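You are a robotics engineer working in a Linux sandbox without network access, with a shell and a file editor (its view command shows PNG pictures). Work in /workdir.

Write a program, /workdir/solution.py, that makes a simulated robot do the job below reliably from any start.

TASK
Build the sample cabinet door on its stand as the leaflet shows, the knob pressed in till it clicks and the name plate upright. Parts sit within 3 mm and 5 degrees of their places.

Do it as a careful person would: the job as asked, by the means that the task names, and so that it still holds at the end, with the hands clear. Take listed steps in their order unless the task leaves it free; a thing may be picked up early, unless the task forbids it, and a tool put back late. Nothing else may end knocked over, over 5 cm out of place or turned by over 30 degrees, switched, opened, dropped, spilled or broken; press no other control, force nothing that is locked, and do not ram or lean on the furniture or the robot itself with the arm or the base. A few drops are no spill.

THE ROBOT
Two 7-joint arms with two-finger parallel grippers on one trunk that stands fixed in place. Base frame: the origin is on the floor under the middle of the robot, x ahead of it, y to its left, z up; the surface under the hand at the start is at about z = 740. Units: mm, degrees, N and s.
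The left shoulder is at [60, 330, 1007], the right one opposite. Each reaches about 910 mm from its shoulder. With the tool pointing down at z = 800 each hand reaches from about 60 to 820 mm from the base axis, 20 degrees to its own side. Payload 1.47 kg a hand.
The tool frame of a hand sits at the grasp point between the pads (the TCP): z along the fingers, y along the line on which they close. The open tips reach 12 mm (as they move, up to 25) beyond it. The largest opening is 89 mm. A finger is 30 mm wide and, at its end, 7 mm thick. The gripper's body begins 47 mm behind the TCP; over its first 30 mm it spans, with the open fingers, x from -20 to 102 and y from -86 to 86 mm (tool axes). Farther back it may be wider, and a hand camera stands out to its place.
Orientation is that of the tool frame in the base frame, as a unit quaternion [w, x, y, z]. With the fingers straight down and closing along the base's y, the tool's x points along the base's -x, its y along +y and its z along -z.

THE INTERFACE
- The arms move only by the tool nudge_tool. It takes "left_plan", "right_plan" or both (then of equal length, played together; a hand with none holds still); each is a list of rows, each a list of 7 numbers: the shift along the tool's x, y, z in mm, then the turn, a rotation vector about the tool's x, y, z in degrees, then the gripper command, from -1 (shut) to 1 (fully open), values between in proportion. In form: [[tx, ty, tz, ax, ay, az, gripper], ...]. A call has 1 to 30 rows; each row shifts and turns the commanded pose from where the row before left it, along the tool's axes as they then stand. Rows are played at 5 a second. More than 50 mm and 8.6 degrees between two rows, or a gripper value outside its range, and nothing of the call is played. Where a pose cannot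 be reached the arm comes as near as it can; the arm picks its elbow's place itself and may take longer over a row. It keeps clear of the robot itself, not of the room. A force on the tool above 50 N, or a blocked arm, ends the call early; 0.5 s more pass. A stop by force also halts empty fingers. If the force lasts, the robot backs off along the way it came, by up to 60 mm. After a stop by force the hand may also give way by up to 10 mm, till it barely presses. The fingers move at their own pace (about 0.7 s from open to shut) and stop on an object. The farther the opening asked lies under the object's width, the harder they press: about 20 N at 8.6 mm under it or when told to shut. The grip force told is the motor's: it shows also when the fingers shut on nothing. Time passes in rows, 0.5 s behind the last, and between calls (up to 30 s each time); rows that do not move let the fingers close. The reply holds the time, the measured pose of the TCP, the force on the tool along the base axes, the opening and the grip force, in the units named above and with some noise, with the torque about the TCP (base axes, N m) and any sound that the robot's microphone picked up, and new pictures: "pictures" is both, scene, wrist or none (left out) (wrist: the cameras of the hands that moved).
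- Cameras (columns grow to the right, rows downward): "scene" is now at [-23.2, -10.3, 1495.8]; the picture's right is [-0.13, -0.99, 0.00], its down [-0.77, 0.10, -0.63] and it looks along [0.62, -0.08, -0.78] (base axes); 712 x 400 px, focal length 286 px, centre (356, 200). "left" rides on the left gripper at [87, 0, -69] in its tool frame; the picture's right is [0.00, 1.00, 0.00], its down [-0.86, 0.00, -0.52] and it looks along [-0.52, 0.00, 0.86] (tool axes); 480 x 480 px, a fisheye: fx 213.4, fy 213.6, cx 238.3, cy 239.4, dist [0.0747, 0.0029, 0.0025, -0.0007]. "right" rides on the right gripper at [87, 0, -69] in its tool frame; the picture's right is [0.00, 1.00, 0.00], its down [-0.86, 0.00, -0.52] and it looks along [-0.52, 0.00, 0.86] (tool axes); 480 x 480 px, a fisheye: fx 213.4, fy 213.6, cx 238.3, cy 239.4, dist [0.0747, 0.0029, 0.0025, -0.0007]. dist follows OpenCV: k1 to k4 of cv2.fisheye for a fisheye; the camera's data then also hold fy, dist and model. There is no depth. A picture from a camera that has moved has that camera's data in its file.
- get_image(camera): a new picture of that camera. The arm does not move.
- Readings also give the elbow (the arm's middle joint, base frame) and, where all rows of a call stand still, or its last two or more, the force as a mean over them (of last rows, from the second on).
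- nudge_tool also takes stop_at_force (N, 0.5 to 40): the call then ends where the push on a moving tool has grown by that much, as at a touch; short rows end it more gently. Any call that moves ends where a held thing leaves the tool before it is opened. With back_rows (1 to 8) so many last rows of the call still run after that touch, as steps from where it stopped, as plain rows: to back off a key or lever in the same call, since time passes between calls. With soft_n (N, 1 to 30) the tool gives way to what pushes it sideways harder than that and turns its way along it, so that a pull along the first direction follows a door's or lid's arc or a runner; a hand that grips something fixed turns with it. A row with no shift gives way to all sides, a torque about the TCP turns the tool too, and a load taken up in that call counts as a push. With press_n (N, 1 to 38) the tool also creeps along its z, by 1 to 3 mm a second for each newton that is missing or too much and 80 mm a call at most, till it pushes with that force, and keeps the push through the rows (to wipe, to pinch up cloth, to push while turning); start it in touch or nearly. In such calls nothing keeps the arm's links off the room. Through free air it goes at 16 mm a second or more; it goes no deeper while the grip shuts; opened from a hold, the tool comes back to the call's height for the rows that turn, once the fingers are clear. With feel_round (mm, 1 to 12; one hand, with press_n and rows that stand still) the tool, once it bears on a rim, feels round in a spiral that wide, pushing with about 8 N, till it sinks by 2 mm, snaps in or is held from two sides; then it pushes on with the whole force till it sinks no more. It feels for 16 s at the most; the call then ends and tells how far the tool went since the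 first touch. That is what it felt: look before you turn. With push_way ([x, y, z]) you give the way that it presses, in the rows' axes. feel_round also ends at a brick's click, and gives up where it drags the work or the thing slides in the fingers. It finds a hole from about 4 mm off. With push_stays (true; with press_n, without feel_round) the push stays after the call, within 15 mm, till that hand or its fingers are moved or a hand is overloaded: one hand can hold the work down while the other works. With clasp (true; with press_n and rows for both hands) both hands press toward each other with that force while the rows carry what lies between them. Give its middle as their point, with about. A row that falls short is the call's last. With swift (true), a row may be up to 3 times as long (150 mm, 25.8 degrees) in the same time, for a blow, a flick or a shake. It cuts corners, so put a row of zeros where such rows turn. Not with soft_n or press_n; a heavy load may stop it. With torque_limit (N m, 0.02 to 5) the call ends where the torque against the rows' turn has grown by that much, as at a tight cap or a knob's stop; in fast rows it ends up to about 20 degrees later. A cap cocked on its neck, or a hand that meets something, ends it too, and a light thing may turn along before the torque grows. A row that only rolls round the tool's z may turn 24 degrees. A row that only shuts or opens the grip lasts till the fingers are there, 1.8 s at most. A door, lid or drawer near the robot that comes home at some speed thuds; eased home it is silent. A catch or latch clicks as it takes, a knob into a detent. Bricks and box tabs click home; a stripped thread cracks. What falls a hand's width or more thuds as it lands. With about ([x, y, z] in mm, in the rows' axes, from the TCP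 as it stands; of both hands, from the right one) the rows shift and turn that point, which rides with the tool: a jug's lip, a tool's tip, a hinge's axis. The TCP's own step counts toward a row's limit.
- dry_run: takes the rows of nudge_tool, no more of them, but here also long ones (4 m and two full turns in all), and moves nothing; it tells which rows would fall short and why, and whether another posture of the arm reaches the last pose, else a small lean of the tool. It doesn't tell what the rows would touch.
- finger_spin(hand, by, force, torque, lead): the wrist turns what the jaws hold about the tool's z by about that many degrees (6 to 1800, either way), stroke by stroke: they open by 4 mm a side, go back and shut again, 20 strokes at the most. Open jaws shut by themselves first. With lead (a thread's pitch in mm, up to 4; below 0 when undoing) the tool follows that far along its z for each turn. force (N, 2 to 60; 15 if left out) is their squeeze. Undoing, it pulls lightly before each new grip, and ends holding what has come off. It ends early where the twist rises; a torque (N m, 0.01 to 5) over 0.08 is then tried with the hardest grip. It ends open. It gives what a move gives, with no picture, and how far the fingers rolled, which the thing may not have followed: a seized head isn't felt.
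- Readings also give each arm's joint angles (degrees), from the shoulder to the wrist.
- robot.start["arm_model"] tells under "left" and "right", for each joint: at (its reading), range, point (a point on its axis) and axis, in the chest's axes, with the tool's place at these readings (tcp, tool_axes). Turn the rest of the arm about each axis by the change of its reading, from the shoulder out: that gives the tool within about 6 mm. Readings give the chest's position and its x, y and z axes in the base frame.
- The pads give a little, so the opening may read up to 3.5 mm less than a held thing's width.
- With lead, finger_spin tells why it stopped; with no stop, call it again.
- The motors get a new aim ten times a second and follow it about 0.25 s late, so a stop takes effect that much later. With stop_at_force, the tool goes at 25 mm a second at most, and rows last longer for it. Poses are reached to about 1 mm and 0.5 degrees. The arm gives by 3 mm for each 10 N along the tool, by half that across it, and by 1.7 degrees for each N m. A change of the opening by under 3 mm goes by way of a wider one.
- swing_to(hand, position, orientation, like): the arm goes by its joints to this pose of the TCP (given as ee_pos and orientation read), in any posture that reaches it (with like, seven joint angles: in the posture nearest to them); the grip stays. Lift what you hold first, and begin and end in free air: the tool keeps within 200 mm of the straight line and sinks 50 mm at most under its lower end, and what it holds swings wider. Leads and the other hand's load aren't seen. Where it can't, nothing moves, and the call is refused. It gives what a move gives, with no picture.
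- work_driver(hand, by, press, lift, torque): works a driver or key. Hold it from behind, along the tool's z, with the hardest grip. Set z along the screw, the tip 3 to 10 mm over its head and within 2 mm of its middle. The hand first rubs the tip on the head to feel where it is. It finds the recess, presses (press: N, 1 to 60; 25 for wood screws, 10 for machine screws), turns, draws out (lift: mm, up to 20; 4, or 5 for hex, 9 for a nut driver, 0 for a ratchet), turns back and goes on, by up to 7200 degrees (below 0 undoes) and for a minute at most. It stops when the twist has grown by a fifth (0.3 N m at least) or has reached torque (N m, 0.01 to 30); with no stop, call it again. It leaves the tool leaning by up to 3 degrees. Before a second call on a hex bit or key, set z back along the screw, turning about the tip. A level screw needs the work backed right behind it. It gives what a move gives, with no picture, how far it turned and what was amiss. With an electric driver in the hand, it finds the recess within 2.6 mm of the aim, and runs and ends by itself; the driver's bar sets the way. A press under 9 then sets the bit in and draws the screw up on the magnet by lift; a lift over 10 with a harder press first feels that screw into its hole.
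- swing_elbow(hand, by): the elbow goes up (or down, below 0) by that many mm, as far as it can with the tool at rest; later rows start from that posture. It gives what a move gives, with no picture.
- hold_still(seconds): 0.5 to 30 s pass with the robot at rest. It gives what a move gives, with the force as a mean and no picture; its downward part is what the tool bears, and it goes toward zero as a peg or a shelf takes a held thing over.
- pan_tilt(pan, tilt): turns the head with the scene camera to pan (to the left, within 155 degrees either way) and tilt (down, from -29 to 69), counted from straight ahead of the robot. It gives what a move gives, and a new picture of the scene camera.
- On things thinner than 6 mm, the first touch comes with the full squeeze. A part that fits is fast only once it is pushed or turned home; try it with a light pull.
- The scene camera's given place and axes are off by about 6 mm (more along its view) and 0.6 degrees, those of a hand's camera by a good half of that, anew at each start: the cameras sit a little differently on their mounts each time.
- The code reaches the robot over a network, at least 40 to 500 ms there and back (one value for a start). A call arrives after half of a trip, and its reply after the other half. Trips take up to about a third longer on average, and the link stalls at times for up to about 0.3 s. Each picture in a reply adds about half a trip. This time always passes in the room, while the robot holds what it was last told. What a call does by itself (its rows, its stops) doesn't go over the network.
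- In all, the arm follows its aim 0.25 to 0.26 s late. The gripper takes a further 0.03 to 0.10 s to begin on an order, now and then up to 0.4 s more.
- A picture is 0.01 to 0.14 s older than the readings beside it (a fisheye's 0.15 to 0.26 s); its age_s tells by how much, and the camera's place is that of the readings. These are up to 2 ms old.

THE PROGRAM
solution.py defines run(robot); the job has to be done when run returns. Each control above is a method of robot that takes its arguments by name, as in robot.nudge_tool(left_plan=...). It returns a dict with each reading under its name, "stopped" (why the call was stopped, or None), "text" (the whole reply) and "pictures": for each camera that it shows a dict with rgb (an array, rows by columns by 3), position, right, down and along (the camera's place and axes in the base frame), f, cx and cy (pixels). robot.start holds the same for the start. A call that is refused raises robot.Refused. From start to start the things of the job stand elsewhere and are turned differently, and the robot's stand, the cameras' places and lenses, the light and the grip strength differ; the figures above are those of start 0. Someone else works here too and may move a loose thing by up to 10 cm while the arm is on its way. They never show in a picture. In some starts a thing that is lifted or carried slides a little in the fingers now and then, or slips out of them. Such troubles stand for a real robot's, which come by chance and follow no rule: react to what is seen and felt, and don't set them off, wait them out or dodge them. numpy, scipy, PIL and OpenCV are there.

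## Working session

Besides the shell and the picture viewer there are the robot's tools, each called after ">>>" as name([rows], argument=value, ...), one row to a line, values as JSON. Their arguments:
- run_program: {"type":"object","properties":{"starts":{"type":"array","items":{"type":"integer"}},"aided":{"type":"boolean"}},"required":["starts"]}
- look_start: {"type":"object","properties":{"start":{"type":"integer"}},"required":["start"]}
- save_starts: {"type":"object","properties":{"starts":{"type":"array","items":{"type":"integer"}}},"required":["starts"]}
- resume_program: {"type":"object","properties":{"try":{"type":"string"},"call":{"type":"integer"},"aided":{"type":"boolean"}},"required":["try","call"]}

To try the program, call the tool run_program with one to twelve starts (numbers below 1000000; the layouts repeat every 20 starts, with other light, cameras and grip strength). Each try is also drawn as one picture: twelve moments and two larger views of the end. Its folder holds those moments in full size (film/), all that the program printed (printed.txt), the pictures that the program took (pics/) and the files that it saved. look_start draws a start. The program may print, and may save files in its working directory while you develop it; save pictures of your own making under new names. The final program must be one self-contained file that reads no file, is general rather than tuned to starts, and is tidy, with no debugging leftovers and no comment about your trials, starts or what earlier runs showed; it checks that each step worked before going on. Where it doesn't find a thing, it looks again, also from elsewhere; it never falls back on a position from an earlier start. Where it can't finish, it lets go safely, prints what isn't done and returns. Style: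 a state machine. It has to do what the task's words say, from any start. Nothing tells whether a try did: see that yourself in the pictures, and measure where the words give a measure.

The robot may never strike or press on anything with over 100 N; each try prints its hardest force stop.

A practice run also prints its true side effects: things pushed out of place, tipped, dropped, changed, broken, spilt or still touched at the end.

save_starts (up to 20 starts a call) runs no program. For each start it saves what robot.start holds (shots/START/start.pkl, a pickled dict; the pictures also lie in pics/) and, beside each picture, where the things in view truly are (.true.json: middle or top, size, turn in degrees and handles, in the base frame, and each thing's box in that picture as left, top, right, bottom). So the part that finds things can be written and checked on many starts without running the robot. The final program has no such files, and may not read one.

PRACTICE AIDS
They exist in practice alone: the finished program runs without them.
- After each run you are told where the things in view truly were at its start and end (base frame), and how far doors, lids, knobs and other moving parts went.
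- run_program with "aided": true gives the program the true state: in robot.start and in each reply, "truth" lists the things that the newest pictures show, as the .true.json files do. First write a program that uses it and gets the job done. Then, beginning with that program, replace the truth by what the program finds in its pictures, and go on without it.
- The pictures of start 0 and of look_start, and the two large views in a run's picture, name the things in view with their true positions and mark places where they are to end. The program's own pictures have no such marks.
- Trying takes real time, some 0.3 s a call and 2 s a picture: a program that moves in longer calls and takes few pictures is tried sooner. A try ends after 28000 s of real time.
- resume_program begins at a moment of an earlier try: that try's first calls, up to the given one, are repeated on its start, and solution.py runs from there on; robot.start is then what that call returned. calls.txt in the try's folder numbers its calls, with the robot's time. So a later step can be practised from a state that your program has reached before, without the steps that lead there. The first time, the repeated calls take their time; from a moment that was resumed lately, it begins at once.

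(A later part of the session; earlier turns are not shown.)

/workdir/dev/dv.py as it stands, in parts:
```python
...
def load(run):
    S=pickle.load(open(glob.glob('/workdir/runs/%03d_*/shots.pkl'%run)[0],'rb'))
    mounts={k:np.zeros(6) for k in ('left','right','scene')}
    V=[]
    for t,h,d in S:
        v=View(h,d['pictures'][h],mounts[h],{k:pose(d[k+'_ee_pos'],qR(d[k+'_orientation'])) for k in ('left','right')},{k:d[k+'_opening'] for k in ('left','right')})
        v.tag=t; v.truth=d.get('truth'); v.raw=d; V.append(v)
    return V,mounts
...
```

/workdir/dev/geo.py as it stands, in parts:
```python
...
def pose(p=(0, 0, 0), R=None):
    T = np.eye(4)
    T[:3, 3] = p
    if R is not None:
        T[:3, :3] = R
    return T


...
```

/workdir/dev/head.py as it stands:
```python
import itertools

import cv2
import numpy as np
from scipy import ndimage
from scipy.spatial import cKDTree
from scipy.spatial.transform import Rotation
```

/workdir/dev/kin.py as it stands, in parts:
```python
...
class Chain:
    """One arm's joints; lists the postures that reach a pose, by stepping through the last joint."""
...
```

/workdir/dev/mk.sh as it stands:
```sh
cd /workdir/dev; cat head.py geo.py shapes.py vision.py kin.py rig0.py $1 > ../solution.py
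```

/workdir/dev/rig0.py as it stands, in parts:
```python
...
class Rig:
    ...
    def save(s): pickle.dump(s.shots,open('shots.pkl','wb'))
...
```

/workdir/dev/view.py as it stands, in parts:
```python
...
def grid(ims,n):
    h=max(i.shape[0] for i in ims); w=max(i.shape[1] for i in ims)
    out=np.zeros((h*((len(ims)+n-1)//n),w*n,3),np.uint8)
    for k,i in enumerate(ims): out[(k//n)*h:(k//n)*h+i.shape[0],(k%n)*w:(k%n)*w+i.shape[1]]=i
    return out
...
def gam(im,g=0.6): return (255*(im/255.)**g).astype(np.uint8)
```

```bash
cd /workdir/dev; cat rig0.py e6.py e7.py dv.py; cat ../tab.py; cat e4.py e5.py
```

```text
import pickle
np.set_printoptions(precision=2,suppress=True,linewidth=200)
HANDS=('left','right')
DOWN=np.diag([-1.,1,-1])
def down(p,yaw=0,pitch=0): return pose(p,rot(Z,yaw)@rot(Y,-pitch)@DOWN)
class Rig:
    def __init__(s,robot,model=None):
        s.robot=robot; s.now=robot.start; s.order={h:s.now[h+'_opening']/44.5-1 if s.now[h+'_gripper_force']<5 else -1 for h in HANDS}
        for h in HANDS: s.order[h]=float(np.clip(s.order[h],-1,1))
        chest=pose(s.now['chest position'],np.array(s.now['chest axes']).T)
        s.chains={h:Chain((model or robot.start['arm_model'])[h],chest) for h in HANDS}
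        s.mounts={k:np.zeros(6) for k in ('left','right','scene')}; s.shots=[]
    def call(s,m,**kw):
        s.now=getattr(s.robot,m)(**kw)
        ex={k:v for k,v in s.now.items() if not k.startswith(('left_','right_','chest','head')) and k not in('text','time','truth','pictures') and v and 'allow' not in k and not k.startswith('stopped in')}
        if ex: print('   !',m,{k:(v.split(';')[0][-70:] if isinstance(v,str) else v) for k,v in ex.items()})
        return s.now
    def tool(s,h):
        q=s.now[h+'_orientation']; return pose(s.now[h+'_ee_pos'],Rotation.from_quat([*q[1:],q[0]]).as_matrix())
    def rows(s,h,A,B,step=45,turn=8):
        d,a=gap(A,B); n=max(1,int(np.ceil(max(d/step,a/turn)))); out=[]; P=A
        for i in range(n):
            Q=blend(A,B,(i+1)/n); D=inv(P)@Q; P=Q
            out.append([float(x) for x in (*D[:3,3],*rotvec(D[:3,:3]),s.order[h])])
        return out
    def line(s,h,T,step=45,turn=8,**kw):
        rows=s.rows(h,s.tool(h),T,step,turn)
        while rows:
            s.call('nudge_tool',**{h+'_plan':rows[:30]},**kw); rows=rows[30:]
            if s.now['stopped']: break
        d,a=gap(s.tool(h),T)
        if d>4 or a>1.5: print('   short',h,round(d,1),round(a,1))
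    def shift(s,h,d,step=45,**kw): s.line(h,shifted(s.tool(h),vec(*d)),step,**kw)
    def settle(s,h,T,tol=0.4,n=6):
        for i in range(n):
            e=s.tool(h)[:3,3]-T[:3,3]
            if np.hypot(e[0],e[1])<tol and abs(e[2])<1.5 and gap(s.tool(h),T)[1]<0.25: break
            s.line(h,T)
        print('   settle',i,s.tool(h)[:3,3]-T[:3,3],rotvec(s.tool(h)[:3,:3]@T[:3,:3].T))
    def swing(s,h,T):
        q,E,W,c=s.chains[h].postures(T)
        q=q[(c+np.abs(q-s.now[h+'_joint angles']).max(1)/200).argmin()]
        x,y,z,w=Rotation.from_matrix(T[:3,:3]).as_quat(); t=s.now['time']
        s.call('swing_to',hand=h,position=T[:3,3].tolist(),orientation=[w,x,y,z],like=q.tolist())
        pass
    def grip(s,h,w):
        s.order[h]=float(np.clip(w/44.5-1,-1,1)); s.call('nudge_tool',**{h+'_plan':[[0,0,0,0,0,0,s.order[h]]]})
        print('   grip',h,w,s.now[h+'_opening'],s.now[h+'_gripper_force'],s.now[h+'_contact_force'])
    def look(s,h,tag=''):
        s.call('hold_still',seconds=0.5); g=s.robot.get_image(camera=h); s.shots.append((tag,h,{**s.now,**g}))
        v=View(h,g['pictures'][h],s.mounts[h],{k:s.tool(k) for k in HANDS},{k:s.now[k+'_opening'] for k in HANDS}); v.truth=g.get('truth')
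        return v
    def feel(s,h,tag=''):
        s.call('hold_still',seconds=1); print('   feel',tag,s.tool(h)[:3,3],s.now[h+'_mean force'],s.now[h+'_ft_torque'],s.now[h+'_opening'])
    def push(s,h,way,force,feel=None,n=5,**kw):
        way=s.tool(h)[:3,:3].T@vec(*way); p=s.tool(h)[:3,3]; t=s.now['time']
        if feel: kw['feel_round']=feel
        s.call('nudge_tool',**{h+'_plan':[[0,0,0,0,0,0,s.order[h]]]*n},press_n=force,push_way=way.tolist(),**kw)
        print('   push',s.tool(h)[:3,3]-p,s.now[h+'_contact_force'],round(s.now['time']-t,1))
    def save(s): pickle.dump(s.shots,open('shots.pkl','wb'))
MODEL2={'left': {'at': [39.07, -16.01, -14.66, 123.85, -4.21, 71.71, -153.74], 'range': [[-175.0, 175.0], [-116.0, 118.0], [-175.0, 175.0], [-3.0, 181.0], [-175.0, 175.0], [-95.0, 178.0], [-175.0, 175.0]], 'point': [[60.0, 330.0, 0.0], [60.0, 330.0, 0.0], [-2.7, 380.9, 281.6], [43.5, 360.5, 295.6], [359.4, 210.9, 261.5], [359.4, 210.9, 261.5], [427.5, 177.2, 164.5]], 'axis': [[0.0, 0.0, -1.0], [0.6302, 0.7764, 0.0], [0.2141, -0.1738, -0.9612], [0.4209, 0.9044, -0.0698], [-0.8513, 0.4204, 0.3139], [0.4428, 0.8966, 0.0], [0.0, 0.0, 1.0]], 'slides': [False, False, False, False, False, False, False], 'tcp': [427.5, 177.2, 14.7], 'tool_axes': [[-1.0, 0.0004, 0.0], [0.0004, 1.0, 0.0], [0.0, 0.0, -1.0]]}, 'right': {'at': [57.39, -23.63, -19.45, 114.84, -7.68, 87.59, -140.19], 'range': [[-175.0, 175.0], [-116.0, 118.0], [-175.0, 175.0], [-3.0, 181.0], [-175.0, 175.0], [-95.0, 178.0], [-175.0, 175.0]], 'point': [[60.0, -330.0, 0.0], [60.0, -330.0, 0.0], [-3.3, -428.9, 268.4], [35.9, -400.1, 288.3], [307.9, -187.0, 350.6], [307.9, -187.0, 350.6], [366.3, -138.4, 253.6]], 'axis': [[0.0, 0.0, 1.0], [-0.8424, 0.5389, 0.0], [-0.216, -0.3376, 0.9162], [-0.6299, 0.7651, 0.1334], [0.7677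, 0.6394, -0.042], [-0.6399, 0.7684, 0.0], [0.0, 0.0, -1.0]], 'slides': [False, False, False, False, False, False, False], 'tcp': [366.3, -138.4, 103.8], 'tool_axes': [[-1.0, 0.0005, 0.0], [0.0005, 1.0, 0.0], [0.0, 0.0, -1.0]]}}

def run(robot):
    r=Rig(robot,MODEL2)
    r.mounts['right'][:]=[-0.4,-3.8,5.7,-0.15,0.43,0.1]; r.mounts['left'][:]=[-1.44,-4.85,1.42,0.05,-0.02,0.01]
    try: body(r)
    finally: r.save()
def pick(r,h,b,G,w,up=45):
    r.swing(h,shifted(b.T@G,Z*max(70,1060-(b.T@G)[2,3]))); r.grip(h,w); r.line(h,shifted(b.T@G,Z*60)); v=r.look(h,'pre')
    fit([(b,[v],table_moves(b.T))],reaches=(6,3,2)); print(b.shape.name,b.T[:3,3],round(yaw_of(b.T),1),round(b.support,2))
    r.line(h,b.T@G,step=20); r.settle(h,b.T@G,0.6,3); r.grip(h,0)
    held=Body(b.shape,inv(r.tool(h))@b.T,h); r.shift(h,(0,0,up),step=8); r.feel(h,'lifted'); inhand(r,held)
    return held
def inhand(r,held,more=(),others=()):
    v=r.look(held.hand,'held'); H0=held.T.copy(); back_=held.T[:3,:3].T; Mv=np.kron(np.eye(2),back_)@moves((2,0.5,2),(1,2,0.5))
    fit([(held,[v],Mv)]+[(b,[v],table_moves(b.T,1.5,0.5)) for b in more],others,reaches=(4,3,2)); D=inv(H0)@held.T; print('   inhand',D[:3,3],rotvec(D[:3,:3]),round(held.support,2),[ (b.T[:3,3],round(b.support,2)) for b in more])
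def rel(r,held,goal):
    D=inv(goal)@held.placed({held.hand:r.tool(held.hand)}); print('   rel',D[:3,3],rotvec(D[:3,:3]))
def depth(r,held,goal): return -(inv(goal)@held.placed({held.hand:r.tool(held.hand)}))[2,3]
def enter(r,held,goal,need,force=8):
    h=held.hand
    r.settle(h,shifted(goal,Z*3)@inv(held.T),0.5,4); r.shift(h,(0,0,-need-9),step=1.5,stop_at_force=4); rel(r,held,goal)
    if depth(r,held,goal)<need-4:
        r.push(h,-Z,force,feel=3); rel(r,held,goal)
def calib(r,stand):
    r.swing('left',down((330,330,1080),90))
    for h,L in (('right',(((430,-180,900),-20,10),((560,-120,880),-100,0),((500,-80,900),-190,-10))),('left',(((430,-130,900),20,10),((470,-40,880),100,0),((420,-80,900),170,-10)))):
        vs=[]
        for p,yaw,pit in L:
            r.swing(h,down((p[0],p[1],1020),yaw,pit)); r.line(h,down(p,yaw,pit)); vs.append(r.look(h,'cal')); r.line(h,down((p[0],p[1],1020),yaw,pit))
        stand[h]=b=Body(STAND,stand['T'].copy())
        fit([(b,vs,table_moves(b.T))],reaches=(10,6,4,2,2),mounts=[r.mounts[h]])
        print('stand',h,b.T[:3,3],round(yaw_of(b.T),2),round(b.support,2),r.mounts[h])
        if h=='right': r.swing('right',down((330,-400,1080),-90))
def stiles(r,stand):
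    h='left'
    for shape,T0,x in ((PLAIN,flat_pose(577,125,748,-96),-76),(DRILLED,flat_pose(531,195,748,-96),76)):
        held=pick(r,h,Body(shape,T0),tool_pose((0,0,210),-Z,X),60)
        goal=stand.T@pose((x,10,32))
        if x>0: r.line(h,shifted(down((450,150,0),90),Z*r.tool(h)[2,3])); r.line(h,shifted(down((440,-100,0),90),Z*r.tool(h)[2,3]))
        r.line(h,shifted(goal,Z*20)@inv(held.T)); r.line(h,shifted(goal,Z*5)@inv(held.T)); inhand(r,held,[stand])
        goal=stand.T@pose((x,10,32)); enter(r,held,goal,22); r.push(h,-Z,15,n=5); rel(r,held,goal)
        r.grip(h,50); r.shift(h,(0,0,40))
    r.line('left',down((450,-100,1030),90)); r.swing('left',down((330,330,1080),90))
SURVEY=(((330,250,1070),0,0),((480,60,1060),90,-10),((520,230,1060),200,-15))
def body(r):
    park={h:down((230,s*430,1100),s*60) for h,s in (('left',1),('right',-1))}
    for h in HANDS: r.swing(h,park[h])
    r.call('pan_tilt',pan=-6,tilt=54); r.shots.append(('scene','scene',r.now))
    for h,s in (('left',1),('right',-1)):
        for p,yaw,pit in SURVEY:
            r.swing(h,down((p[0],s*p[1]-60,p[2]),s*yaw,pit)); r.look(h,'survey')
        r.swing(h,park[h])
def run(robot):
    r=Rig(robot)
    try: body(r)
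    finally: r.save()
def body(r):
    r.swing('left',down((230,430,1100),60))
    for yaw,w in ((-90,89),(-180,89),(-180,19),(-270,19)):
        r.swing('right',down((350,-120,950),yaw)); r.grip('right',w)
        r.swing('left',tool_pose((350,130,1060),vec(0,-1,-0.6),-Z)); r.look('left','hand')
import sys,glob,pickle,os
sys.path.insert(0,'/workdir/dev')
for _f in ['head','geo','shapes','vision']+[f for f in ('kin','world','find') if os.path.exists('/workdir/dev/%s.py'%f)]:
    exec(compile(open('/workdir/dev/%s.py'%_f).read(),_f+'.py','exec'))
from view import save,grid,ticks,gam
np.set_printoptions(precision=2,suppress=True,linewidth=160)
def qR(q): return Rotation.from_quat([*q[1:],q[0]]).as_matrix()
def load(run):
    S=pickle.load(open(glob.glob('/workdir/runs/%03d_*/shots.pkl'%run)[0],'rb'))
    mounts={k:np.zeros(6) for k in ('left','right','scene')}
    V=[]
    for t,h,d in S:
        v=View(h,d['pictures'][h],mounts[h],{k:pose(d[k+'_ee_pos'],qR(d[k+'_orientation'])) for k in ('left','right')},{k:d[k+'_opening'] for k in ('left','right')})
        v.tag=t; v.truth=d.get('truth'); v.raw=d; V.append(v)
    return V,mounts
def rect(v,o,u,w_,W,H,s,g=0.6):
    U,Vv=np.meshgrid((np.arange(int(W*s))+.5)/s-W/2,(np.arange(int(H*s))+.5)/s-H/2)
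    P=np.array(o,float)+U[...,None]*np.array(u,float)+Vv[...,None]*np.array(w_,float)
    m=v.project(P).astype(np.float32)
    return ticks(gam(np.clip(cv2.remap(v.image,m,None,cv2.INTER_CUBIC),0,255),g),W,H,s,5 if W<=100 else 10)
def overlay(v,bodies,s=2,crop=None,g=0.7):
    im=gam(np.clip(cv2.resize(v.image,None,fx=s,fy=s,interpolation=cv2.INTER_CUBIC),0,255),g); allp=[]
    for b in bodies:
        P=apply(b.placed(v.tools),b.shape.points); ok=v.visible(P,bodies)
        uv=(v.project(P[ok])+0.5)*s-0.5; allp.append(uv)
        for p in uv: cv2.circle(im,(int(round(p[0]*16)),int(round(p[1]*16))),12,(255,0,0),-1,cv2.LINE_AA,4)
    if crop:
        c=np.vstack(allp).mean(0).astype(int) if len(np.vstack(allp)) else np.array(im.shape[1::-1])//2
        x0=int(np.clip(c[0]-crop//2,0,im.shape[1]-crop)); y0=int(np.clip(c[1]-crop//2,0,im.shape[0]-crop)); im=im[y0:y0+crop,x0:x0+crop]
    return im
import json,glob
names=['sample stand','stile holder','plain stile','drilled stile','door rail','panel holder','door panel','name plate','crown moulding','knob']
allnames=set()
for s in range(20):
    th={}
    for f in glob.glob(f'shots/{s}/pics/*.true.json'):
        for t in json.load(open(f))['things']:
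            th[(t['name'],tuple(t['centre']))]=t
    print('---',s)
    for k,t in sorted(th.items()):
        allnames.add(t['name'])
        if any(n in t['name'] for n in names):
            print('  ',t['name'],[int(x) for x in t['centre']],[int(x) for x in t['size']],t['yaw'],t['tilt'],{k:v for k,v in t.items() if k not in('name','centre','size','yaw','tilt','box','foot_top_z')} or '')
print(allnames)
def run(robot):
    r=Rig(robot)
    try: body(r)
    finally: r.save()
def body(r):
    stand=Body(STAND,flat_pose(498,-82,740,-91))
    r.swing('left',down((330,330,1080),90))
    vs=[]
    for p,yaw,pit in (((480,-110,900),-20,0),((498,-150,880),-100,0),((500,-80,900),-190,0)):
        r.swing('right',down((p[0],p[1],1000),yaw,pit)); r.line('right',down(p,yaw,pit)); vs.append(r.look('right','cal')); r.shift('right',(0,0,100))
    fit([(stand,vs,table_moves(stand.T))],reaches=(10,6,4,2,2),mounts=[r.mounts['right']])
    print('stand R',stand.T[:3,3],yaw_of(stand.T),stand.support,r.mounts['right'])
    r.swing('right',down((330,-400,1080),-90))
    vs=[]
    for p,yaw,pit in (((450,-70,900),20,0),((470,-80,880),100,0),((440,-80,900),190,0)):
        r.swing('left',down((p[0],p[1],1020),yaw,pit)); r.line('left',down(p,yaw,pit)); vs.append(r.look('left','cal')); r.shift('left',(0,0,120))
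    fit([(stand,vs,table_moves(stand.T))],reaches=(10,6,4,2,2),mounts=[r.mounts['left']])
    print('stand L',stand.T[:3,3],yaw_of(stand.T),stand.support,r.mounts['left'])
    h='left'
    for shape,T0,x in ((PLAIN,flat_pose(577,125,748,-96),-76),(DRILLED,flat_pose(531,195,748,-96),76)):
        b=Body(shape,T0); G=tool_pose((0,0,205),-Z,X)
        r.swing(h,shifted(b.T@G,Z*70)); r.grip(h,60); v=r.look(h,'pre')
        fit([(b,[v],table_moves(b.T))],reaches=(6,3,2)); print(shape.name,b.T[:3,3],yaw_of(b.T),b.support)
        r.line(h,b.T@G,step=20); r.settle(h,b.T@G); r.grip(h,0); r.feel(h,'gripped')
        held=Body(shape,inv(r.tool(h))@b.T,h); r.shift(h,(0,0,45),step=8); r.feel(h,'lifted'); v=r.look(h,'held')
        H0=held.T.copy(); fit([(held,[v],moves((2,0.5,2),(1,2,0.3)))],reaches=(4,3,2)); D=inv(H0)@held.T; print('inhand',D[:3,3],rotvec(D[:3,:3]),held.support,np.sqrt(np.diag(held.spread)))
        goal=stand.T@pose((x,10,32))
        if x>0: r.line(h,shifted(down((450,150,0),90),Z*r.tool(h)[2,3])); r.line(h,shifted(down((440,-100,0),90),Z*r.tool(h)[2,3]))
        r.line(h,shifted(goal,Z*20)@inv(held.T)); r.line(h,shifted(goal,Z*5)@inv(held.T)); v=r.look(h,'above')
        H0=held.T.copy(); S0=stand.T.copy(); fit([(held,[v],moves((2,0.5,2),(1,2,0.3))),(stand,[v],table_moves(stand.T,2,1))],reaches=(4,3,2)); D=inv(H0)@held.T; print('inhand',D[:3,3],rotvec(D[:3,:3]),held.support,'stand',stand.T[:3,3]-S0[:3,3])
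        goal=stand.T@pose((x,10,32))
        r.settle(h,shifted(goal,Z*3)@inv(held.T))
        r.shift(h,(0,0,-30),step=1.5,stop_at_force=5); r.feel(h,'down'); print('foot',(inv(goal)@held.placed({h:r.tool(h)}))[:3,3]); r.look(h,'down')
        if (inv(goal)@held.placed({h:r.tool(h)}))[2,3]>-15:
            r.push(h,-Z,12,feel=3); print('foot',(inv(goal)@held.placed({h:r.tool(h)}))[:3,3]); r.look(h,'felt')
        r.push(h,-Z,15,n=10); print('foot',(inv(goal)@held.placed({h:r.tool(h)}))[:3,3])
        r.grip(h,50); r.shift(h,(0,0,60)); r.look(h,'done')
def body(r):
    S={'T':flat_pose(498,-82,740,-91)}; calib(r,S); stiles(r,S['left'])
    stand=S['right']; h='right'
    st=[Body(PLAIN,stand.T@pose((-76,10,10))),Body(DRILLED,stand.T@pose((76,10,10)))]
    held=pick(r,h,Body(RAIL,flat_pose(362,-290,740,-84)),tool_pose((0,0,47),-Z,-X),45)
    goal=stand.T@pose((0,10,222))
    r.shift(h,(0,0,200))
    r.line(h,shifted(goal,Z*15)@inv(held.T)); inhand(r,held,st+[stand]); print([(inv(stand.T)@b.T)[:3,3] for b in st])
    enter(r,held,goal,22,6)
    r.shift(h,(0,0,-100),step=3,stop_at_force=5); rel(r,held,goal); r.feel(h); r.look(h,'down')
    r.shift(h,(0,0,3)); r.grip(h,40); r.look(h,'released'); r.shift(h,(0,0,90)); r.look(h,'up')
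    held=pick(r,h,Body(PANEL,flat_pose(524,-297,748,-84)),tool_pose((0,0,132),-Z,-X),35)
    r.line(h,down((450,-280,1110),-88))
    r.line(h,shifted(goal,Z*8)@inv(held.T)); inhand(r,held,st+[stand])
    enter(r,held,goal,22,6)
    r.shift(h,(0,0,-150),step=3,stop_at_force=6); rel(r,held,goal); r.feel(h); r.look(h,'down')
    r.grip(h,30); r.shift(h,(0,0,90)); r.look(h,'up')
    held=pick(r,h,Body(RAIL,flat_pose(351,-45,778,-75)@pose(R=rot(X,180))),tool_pose((0,0,-5),Z,-X),45)
    r.shift(h,(0,0,200)); held.shape=Shape('r',[centred(114,19,0,38)],wire(centred(114,19,0,38))); held.T=held.T@pose((0,0,38),rot(X,180))
    r.line(h,shifted(goal,Z*15)@inv(held.T)); inhand(r,held,st+[stand])
    enter(r,held,goal,20,6)
    r.shift(h,(0,0,-30),step=1.5,stop_at_force=6); rel(r,held,goal); r.push(h,-Z,15); rel(r,held,goal)
    r.grip(h,40); r.shift(h,(0,0,90)); r.look(h,'up')
    held=pick(r,h,Body(CROWN,flat_pose(276,-142,740,-92)),tool_pose((0,0,32),-Z,-X),70)
    r.shift(h,(0,0,200)); 
    r.swing(h,tool_pose((330,-60,1000),vec(0,1,0),vec(0,0,1)))
    r.swing('left',tool_pose((330,120,1020),vec(0,-1,-0.5),vec(0,0,-1))); r.look('left','under')
    r.line('left',tool_pose((330,60,1080),vec(0,-1,-0.5),vec(0,0,-1))); r.look('left','under')
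    r.line('left',tool_pose((330,160,1080),vec(0,-1,-0.5),vec(0,0,-1)))
    r.swing('left',down((330,330,1080),90)); r.swing(h,down((350,-100,1080),-90))
    r.line(h,shifted(goal,Z*15)@inv(held.T)); inhand(r,held,st+[stand])
    enter(r,held,goal,10,8); r.push(h,-Z,15); rel(r,held,goal)
    r.grip(h,70); r.shift(h,(0,0,90)); r.look(h,'up'); r.swing(h,down((330,-400,1080),-90))
```

View /workdir/start0/pics/000_scene.png

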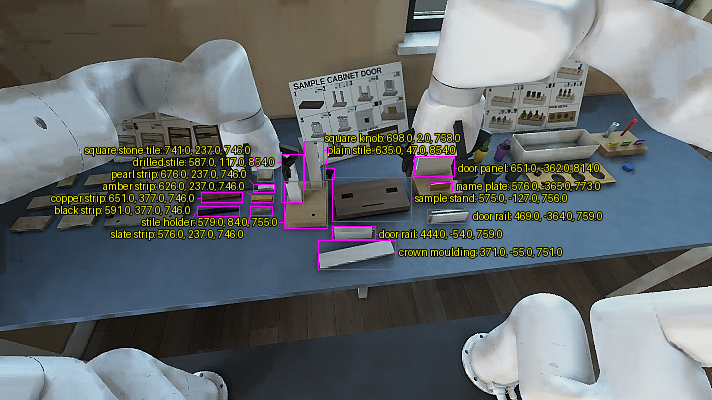

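```bash
cd /workdir; cat > dev/lay.py <<'E'
import json,glob
import numpy as np
def things(s):
    th={}
    for f in glob.glob(f'/workdir/shots/{s}/pics/*.true.json'):
        for t in json.load(open(f))['things']:
            th[(t['name'],tuple(t['centre']))]=t
    return list(th.values())
if __name__=='__main__':
  for s in range(20):
    o=[]
    for n,k in (('sample stand','S'),('stile holder','SH'),('panel holder','PH'),('door rail','R'),('crown','C'),('knob','K')):
        for t in things(s):
            if n in t['name']: o.append('%s(%d,%d,%d%s)'%(k,t['centre'][0],t['centre'][1],t['yaw'],'' if abs(t['tilt'])<2 else ' t%d'%t['tilt']))
    print(s,' '.join(o))
E
python3 dev/lay.py; tail -5 solution.py; sh dev/mk.sh e6.py
```

```text
0 S(575,-127,-87) SH(579,84,-94) R(469,-364,89) R(444,-54,-96 t180) C(371,-55,96) K(698,2,64)
1 S(348,147,-98) SH(545,80,-102) PH(545,-296,-108) R(300,-314,0) R(390,-75,-92 t180) C(295,-149,-95) K(512,-92,103)
2 S(498,-82,-91) SH(523,163,-96) R(362,-290,-84) R(351,-45,-75 t180) C(276,-142,-92) K(397,183,136)
3 S(479,-129,-99) SH(546,100,-91) PH(453,-353,-96) R(289,45,103) R(365,-83,-88 t180) C(274,-172,106) K(392,49,-84)
4 S(531,-161,-91) SH(565,58,-85) PH(492,-398,-92) R(420,72,99) R(409,-131,-95 t180) C(336,-300,-89) K(428,-262,-160)
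5 S(525,-122,100) SH(500,120,-90) PH(559,-357,-78) R(333,-301,77) R(367,-105,-93 t180) C(261,-116,-92) K(361,-2,-137)
6 
7 S(541,-93,91) SH(590,141,-100) PH(430,-309,-87) R(379,170,-171) R(423,-33,-87 t180) C(291,-146,-85) K(333,88,120)
8 S(523,-32,-91) SH(513,191,-103) PH(562,-267,-91) R(412,-265,8) R(411,1,-91 t180) C(314,-49,77) K(664,-44,-9)
9 S(539,-229,90) SH(597,6,-98) PH(581,-459,-97) R(433,-436,-85) R(426,-145,-92 t180) C(345,-243,-97) K(656,-182,88)
10 S(469,-124,-94) SH(481,97,-98) R(414,-364,-109) R(364,-96,-96 t180) C(304,-155,-88) K(280,37,-29)
11 S(538,-181,-91) SH(595,30,-89) PH(531,-410,-90) R(419,-10,3) R(418,-116,-89 t180) C(328,-193,-87) K(467,134,37 t73)
12 S(517,-122,97) SH(528,92,-89) PH(544,-354,-98) R(349,-259,-55) R(368,-73,-83 t180) C(251,-55,93) K(687,132,-77 t180)
13 S(473,-120,-89) SH(472,97,-80) PH(418,-340,-90) R(303,-219,87) R(360,-103,-82 t180) C(237,-157,-96) K(611,-155,-146)
14 S(566,-27,-82) SH(597,199,-81) PH(594,-261,-94) R(361,-59,-100) R(417,16,-89 t180) C(283,-109,-89) K(485,180,-169 t73)
15 S(616,-82,175) SH(643,108,-95) PH(562,-325,-116) R(416,-127,-92) R(459,-61,-86 t180) C(347,-184,-82) K(395,55,125)
16 S(552,-166,-92) SH(562,48,-83) PH(571,-399,-100) R(377,-410,120) R(449,-112,-82 t180) C(344,-51,-103) K(665,-154,-108)
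17 S(554,-171,-93) SH(581,51,-100) R(405,-363,-6) R(411,-106,-67 t180) C(313,-63,-101) K(420,78,-47)
18 S(471,-213,-95) SH(498,1,-96) PH(513,-446,-73) R(331,-249,-90) R(369,-208,-90 t180) C(232,-140,92) K(575,-189,-174)
19 S(515,-90,95) SH(397,129,-82) PH(558,-312,-96) R(399,-330,122) R(371,-43,-85 t180) C(268,-150,-97) K(460,238,147 t73)
        r.swing(h,park[h])
def run(robot):
    r=Rig(robot)
    try: body(r)
    finally: r.save()
```

```bash
cd /workdir; python3 - <<'E'
import sys; sys.path.insert(0,'dev')
from lay import things
import pickle
for t in things(12): print(t['name'],t['centre'],t['size'],t['yaw'],t['tilt'])
for s in range(20):
    print(s,[(t['name'][:14],[int(x) for x in t['centre'][:2]],t['yaw']) for t in things(s) if t['size'][2]>95 and 'stile' not in t['name'] and 'panel' not in t['name']])
d=pickle.load(open('shots/6/start.pkl','rb')); print([k for k in d]); 
E
ls shots/6 shots/6/pics
```

```text
sample stand [517.0, -122.0, 756.0] [240.0, 130.0, 32.0] 97.0 0
plain stile [586.0, 60.0, 854.0] [38.0, 212.0, 19.0] -89.0 90
drilled stile [532.0, 125.0, 854.0] [38.0, 212.0, 19.0] -89.0 90
door rail [349.0, -259.0, 759.0] [130.0, 19.0, 38.0] -55.0 0
door rail [368.0, -73.0, 759.0] [130.0, 19.0, 38.0] -83.0 180
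door panel [579.0, -359.0, 814.0] [130.0, 6.0, 132.0] -98.0 0
crown moulding [251.0, -55.0, 751.0] [217.0, 45.0, 23.0] 93.0 0
name plate [505.0, -349.0, 773.0] [70.0, 4.0, 50.0] -98.0 0
square knob [687.0, 132.0, 758.0] [26.0, 26.0, 37.0] -77.0 180
panel holder [544.0, -354.0, 754.0] [148.0, 130.0, 28.0] -98.0 0
stile holder [528.0, 92.0, 755.0] [130.0, 170.0, 30.0] -89.0 0
slate strip [476.0, 237.0, 746.0] [70.0, 16.0, 12.0] -87.0 0
amber strip [526.0, 237.0, 746.0] [70.0, 16.0, 12.0] -94.0 0
wick cup [516.0, -486.0, 769.0] [52.0, 52.0, 59.0] -90.0 0
leaflet [764.0, -209.0, 873.0] [420.0, 193.0, 265.0] -89.0 0
basil pot [621.0, -486.0, 791.0] [46.0, 46.0, 102.0] -90.0 0
0 []
1 []
2 []
3 []
4 []
5 []
6 []
7 []
8 []
9 [('basil pot', [671, -586], -90.0)]
10 []
11 []
12 [('leaflet', [764, -209], -89.0), ('basil pot', [621, -486], -90.0)]
13 []
14 [('basil pot', [671, -386], -90.0)]
15 []
16 []
17 []
18 []
19 []
['stopped', 'text', 'time', 'left_ee_pos', 'left_orientation', 'left_contact_force', 'left_ft_torque', 'left_opening', 'left_gripper_force', 'left_joint angles', 'left_elbow', 'right_ee_pos', 'right_orientation', 'right_contact_force', 'right_ft_torque', 'right_opening', 'right_gripper_force', 'right_joint angles', 'right_elbow', 'chest position', 'chest axes', 'head pan, tilt', 'pictures', 'arm_model']
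shots/6:
pics
start.pkl

shots/6/pics:
000_left.json
000_left.png
000_right.json
000_right.png
000_scene.json
000_scene.png
```

```bash
cd /workdir; python3 - <<'E'
import sys; sys.path.insert(0,'dev')
from dv import *
d=pickle.load(open('shots/2/start.pkl','rb'))
chest=pose(d['chest position'],np.array(d['chest axes']).T)
for h in ('left','right'):
    c=Chain(d['arm_model'][h],chest); print(c.points,c.axes,c.tool,sep='\n')
E
cat dev/view.py; ls runs/009_start2 runs/009_start2/pics | head -30; tail -30 runs/009_start2/printed.txt
```

```text
[[  60.13  329.88 1006.8 ]
 [  60.13  329.88 1006.8 ]
 [  60.17  329.88 1299.75]
 [ 112.58  329.88 1299.77]
 [  35.07  329.97 1642.3 ]
 [  35.07  329.97 1642.3 ]
 [ -40.91  329.93 1739.3 ]]
[[ 0.  0. -1.]
 [ 0.  1.  0.]
 [-0. -0. -1.]
 [ 0.  1. -0.]
 [-0. -0. -1.]
 [ 0.  1. -0.]
 [-0. -0. -1.]]
[[  -1.     -0.      0.    -40.91]
 [   0.     -1.      0.    329.93]
 [   0.      0.      1.   1889.1 ]
 [   0.      0.      0.      1.  ]]
[[  59.87 -330.12 1006.8 ]
 [  59.87 -330.12 1006.8 ]
 [  59.87 -330.1  1299.76]
 [ 112.43 -330.12 1299.8 ]
 [  35.03 -330.06 1642.27]
 [  35.03 -330.06 1642.27]
 [ -40.92 -330.06 1739.29]]
[[ 0.  0.  1.]
 [ 0.  1.  0.]
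 [ 0.  0.  1.]
 [ 0.  1. -0.]
 [ 0.  0.  1.]
 [ 0.  1. -0.]
 [ 0.  0.  1.]]
[[  -1.     -0.      0.    -40.9 ]
 [   0.     -1.      0.   -330.06]
 [   0.      0.      1.   1889.09]
 [   0.      0.      0.      1.  ]]
import numpy as np, pickle, cv2
def project(c,P):
    P=np.asarray(P,float); d=P-c['position']
    x,y,z=d@c['right'],d@c['down'],d@c['along']
    if 'dist' in c:
        r=np.hypot(x,y)+1e-9; th=np.arctan2(r,z); k=c['dist']; t2=th*th
        td=th*(1+t2*(k[0]+t2*(k[1]+t2*(k[2]+t2*k[3]))))
        return np.stack([c['cx']+c['f']*td*x/r,c['cy']+c['fy']*td*y/r],-1)
    return np.stack([c['cx']+c['f']*x/z,c['cy']+c['f']*y/z],-1)
def plane(c,o,u,v,w,h,s):
    U,V=np.meshgrid((np.arange(int(w*s))+.5)/s-w/2,(np.arange(int(h*s))+.5)/s-h/2)
    P=np.array(o,float)+U[...,None]*np.array(u,float)+V[...,None]*np.array(v,float)
    m=project(c,P).astype(np.float32)
    return cv2.remap(c['rgb'],m[...,0],m[...,1],cv2.INTER_CUBIC)
def save(n,im): cv2.imwrite(n,np.ascontiguousarray(im[...,::-1]))
def grid(ims,n):
    h=max(i.shape[0] for i in ims); w=max(i.shape[1] for i in ims)
    out=np.zeros((h*((len(ims)+n-1)//n),w*n,3),np.uint8)
    for k,i in enumerate(ims): out[(k//n)*h:(k//n)*h+i.shape[0],(k%n)*w:(k%n)*w+i.shape[1]]=i
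    return out
def ticks(im,w,h,s,step=10):
    im=im.copy()
    for u in np.arange(-(w//2//step)*step,w/2,step):
        x=int((u+w/2)*s); cv2.line(im,(x,0),(x,8),(255,255,0),1)
        if u%(2*step)==0: cv2.putText(im,str(int(u)),(x-10,20),0,0.35,(255,255,0),1)
    for v in np.arange(-(h//2//step)*step,h/2,step):
        y=int((v+h/2)*s); cv2.line(im,(0,y),(8,y),(255,255,0),1)
        if v%(2*step)==0: cv2.putText(im,str(int(v)),(10,y+4),0,0.35,(255,255,0),1)
    return im
def gam(im,g=0.6): return (255*(im/255.)**g).astype(np.uint8)
runs/009_start2:
calls.txt
film
film.png
pics
printed.txt
shots.pkl
solution.py

runs/009_start2/pics:
000_left.json
000_left.png
000_right.json
000_right.png
000_scene.json
000_scene.png
006_right.json
006_right.png
012_right.json
012_right.png
018_right.json
018_right.png
025_left.json
025_left.png
032_left.json
032_left.png
038_left.json
038_left.png
045_left.json
045_left.png
   inhand [ 0.02 -0.15  0.55] [-0.56 -0.05  0.02] 0.78 [(array([510.94,  -5.13, 750.  ]), np.float64(0.83)), (array([ 506.21, -157.11,  750.  ]), 0.0), (array([498.38, -80.43, 740.  ]), np.float64(0.73))]
   settle 3 [0.25 0.37 0.36] [-0.3  -0.17 -0.29]
   ! nudge_tool {'stopped': '19 (right hand): the force on the tool changed by as much as was asked'}
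   short right 7.9 0.2
   rel [  1.72   2.12 -18.13] [ 0.18 -0.45 -0.29]
   ! nudge_tool {'stopped': ' 4 (right hand): the force on the tool changed by as much as was asked'}
   short right 29.7 0.1
   rel [  1.19   1.57 -18.43] [ 0.26 -0.53 -0.29]
   push [ 2.9  0.8 -0.6] [0.0, -0.4, 14.3] 1.6
   rel [  0.02   4.5  -19.03] [ 0.34 -0.13 -0.45]
   grip right 40 40.0 0.0 [-0.1, -0.7, 0.0]
   short right 8.0 0.6
   grip right 70 69.9 0.0 [0.2, -0.4, 0.3]
crown [ 277.45 -141.16  740.  ] -92.4 0.94
   settle 1 [ 0.35 -0.24  0.2 ] [ 0.    0.16 -0.07]
   grip right 0 44.9 27.4 [-0.3, -0.3, -0.2]
   feel lifted [ 277.2 -141.2  815. ] [-0.09, -0.2, -0.84] [0.01, -0.03, 0.01] 44.9
   inhand [ 0.4   1.2  -0.85] [-0.66  0.03 -0.09] 0.93 []
   short right 5.0 0.0
   inhand [-0.17 -0.18  0.16] [ 0.17 -0.2   0.01] 0.85 [(array([510.94,  -5.13, 750.  ]), 0.0), (array([ 506.21, -157.11,  750.  ]), 0.0), (array([498.38, -80.43, 740.  ]), 0.0)]
   short right 5.2 0.5
   short right 5.0 0.6
   short right 4.8 0.5
   settle 3 [ 0.55 -0.2  -0.38] [ 0.16 -0.16 -0.01]
   short right 8.5 0.8
   rel [  3.36  -2.95 -23.59] [-0.49 -0.17  0.32]
   push [ 0.1 -0.7 -5.6] [0.8, -0.6, 13.6] 1.6
   rel [  4.3   -2.87 -29.2 ] [-0.56 -0.58  0.24]
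   grip right 70 70.1 0.1 [-0.6, 0.9, 0.5]
   short right 13.3 0.4
```

```bash
cd /workdir; python3 - <<'E'
import pickle,numpy as np
for s in range(0,20,2):
    d=pickle.load(open(f'shots/{s}/start.pkl','rb')); print(s,d['left_ee_pos'],d['right_ee_pos'],d['head pan, tilt'],d['chest position'],d['left_opening'])
E
mkdir -p dev/old; cp dev/*.py dev/old/; python3 - <<'E'
import sys; sys.path.insert(0,'/workdir/dev')
from dv import *
V,m=load(9)
print([(i,v.tag,v.name) for i,v in enumerate(V)])
E
```

```text
0 [439.7, 145.1, 1033.4] [339.2, -195.7, 1123.7] [-7.4, 51.3] [0.2, 0.1, 1007.1] 88.7
2 [427.8, 177.1, 1021.6] [366.3, -138.6, 1110.7] [-10.2, 56.9] [-0.0, -0.1, 1006.8] 88.9
4 [462.7, 12.6, 1069.6] [338.3, -315.8, 1111.5] [-10.6, 52.4] [-0.0, -0.1, 1007.1] 88.6
6 [396.0, 239.4, 1052.0] [459.4, -56.0, 1026.9] [6.4, 53.2] [0.1, 0.2, 1007.0] 88.6
8 [348.9, 177.9, 1104.3] [373.5, -117.4, 1103.3] [0.2, 55.1] [0.2, -0.0, 1007.1] 89.0
10 [435.6, 156.5, 1018.8] [382.1, -261.2, 1123.8] [-5.8, 55.5] [0.1, 0.1, 1007.0] 88.8
12 [367.2, 135.7, 1076.3] [443.1, -248.7, 1059.1] [-10.5, 56.9] [0.0, -0.1, 1007.0] 88.7
14 [390.4, 248.4, 1067.1] [426.8, -178.8, 1023.4] [-5.3, 55.3] [-0.2, -0.1, 1007.1] 88.8
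16 [444.0, 130.3, 1052.3] [493.0, -292.4, 1018.1] [-15.8, 54.6] [-0.1, 0.1, 1007.0] 89.0
18 [462.2, 25.8, 1025.0] [410.1, -426.1, 1055.9] [-14.1, 56.9] [0.1, -0.0, 1007.0] 88.7
[(0, 'cal', 'right'), (1, 'cal', 'right'), (2, 'cal', 'right'), (3, 'cal', 'left'), (4, 'cal', 'left'), (5, 'cal', 'left'), (6, 'pre', 'left'), (7, 'held', 'left'), (8, 'held', 'left'), (9, 'pre', 'left'), (10, 'held', 'left'), (11, 'held', 'left'), (12, 'pre', 'right'), (13, 'held', 'right'), (14, 'held', 'right'), (15, 'down', 'right'), (16, 'released', 'right'), (17, 'up', 'right'), (18, 'pre', 'right'), (19, 'held', 'right'), (20, 'held', 'right'), (21, 'down', 'right'), (22, 'up', 'right'), (23, 'pre', 'right'), (24, 'held', 'right'), (25, 'held', 'right'), (26, 'up', 'right'), (27, 'pre', 'right'), (28, 'held', 'right'), (29, 'under', 'left'), (30, 'under', 'left'), (31, 'held', 'right'), (32, 'up', 'right')]
```

```bash
cd /workdir; sed -n 1,75p runs/009_start2/printed.txt | tail -42 | cut -c1-170; python3 - <<'E'
import sys; sys.path.insert(0,'/workdir/dev')
from dv import *
V,m=load(9)
save('/workdir/v.png',grid([gam(V[i].image,0.7) for i in (15,17,22,26,29,32)],3))
E
```

```text
   ! nudge_tool {'left hand out of reach, approached as far as the arm can': 'row 1 (row 1: joint 1 at its end (1 is at the shoulder)'}
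   short left 85.9 2.4
   ! nudge_tool {'left hand out of reach, approached as far as the arm can': 'row 1 (row 1: joint 1 at its end (1 is at the shoulder)'}
   short left 85.9 2.5
   settle 3 [-61.89  55.11  22.69] [-0.89 -0.69  2.2 ]
   ! nudge_tool {'stopped': ' 20 (left hand): the force on the tool changed by as much as was asked'}
   short left 7.1 0.0
   rel [-49.17 -58.69   1.54] [ 0.71 -0.88  2.2 ]
   ! nudge_tool {'the left tool went since the first touch': [-0.3, 2.9, -0.8]}
   push [-0.8  2.4 -0.7] [0.0, -0.6, 7.0] 17.2
   rel [-48.29 -59.82   0.94] [ 0.64 -1.77  1.23]
   push [ 0.1 -0.3 -0.1] [1.1, -0.7, 14.5] 1.7
   rel [-49.18 -59.67   0.8 ] [ 0.63 -1.44  2.2 ]
   grip left 50 49.5 0.0 [0.7, -0.4, 0.5]
   short left 10.3 0.6
   ! nudge_tool {'left hand out of reach, approached as far as the arm can': 'row 1 (row 1: joint 1 at its end (1 is at the shoulder)'}
   short left 16.7 1.3
   grip right 45 45.1 0.0 [0.1, -0.6, 0.9]
rail [ 362.73 -290.78  740.  ] -83.8 0.85
   settle 1 [ 0.37 -0.12  0.3 ] [-0.09  0.08 -0.05]
   grip right 0 18.9 28.0 [-0.2, 0.2, -0.6]
   feel lifted [ 363.3 -291.9  831.5] [0.18, 0.2, -0.49] [0.04, 0.01, 0.0] 18.9
   inhand [0.11 0.96 0.1 ] [-1.11 -0.07 -0.29] 0.74 []
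   inhand [ 0.25 -0.18  0.9 ] [ 0.01 -0.69  0.18] 0.84 [(array([510.54,  -5.72, 750.  ]), np.float64(0.89)), (array([ 507.07, -157.2 ,  750.  ]), 0.0), (array([498.49, -8
[array([-75.02,  10.08,  10.  ]), array([76.51, 10.59, 10.  ])]
   settle 1 [0.24 0.12 0.22] [0.05 0.14 0.11]
   rel [ -0.1    1.62 -28.38] [-0.14  0.05  0.11]
   ! nudge_tool {'stopped': '24 (right hand): the force on the tool changed by as much as was asked'}
   short right 35.3 0.4
   rel [ -0.63   2.82 -93.09] [-0.38  0.29  0.28]
   feel  [510.6 -81.2 915.6] [-0.3, 0.52, -1.22] [-0.05, 0.07, 0.04] 18.9
   grip right 40 40.6 0.1 [-0.2, -0.9, 0.0]
   grip right 35 35.3 0.0 [0.2, -0.2, -0.5]
   short right 5.0 0.1
panel [ 525.51 -296.4   748.  ] -84.0 0.87
   short right 5.0 0.2
   settle 2 [-0.41  0.1   0.5 ] [ 0.16  0.01 -0.09]
   grip right 0 6.0 27.3 [0.3, 0.4, 0.2]
   feel lifted [ 524.7 -296.4  926.1] [-0.22, 0.17, -0.76] [0.01, 0.01, 0.0] 6.0
   inhand [-1.05 -0.25  1.01] [-0.53  0.38 -0.05] 0.67 []
   inhand [ 0.18  0.   -0.06] [0.16 0.01 0.12] 0.64 [(array([510.54,  -5.14, 750.  ]), np.float64(0.89)), (array([ 506.21, -157.11,  750.  ]), np.float64(0.54)), (array([
   settle 3 [ 0.18  0.12 -0.45] [ 0.14 -0.03  0.17]
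```

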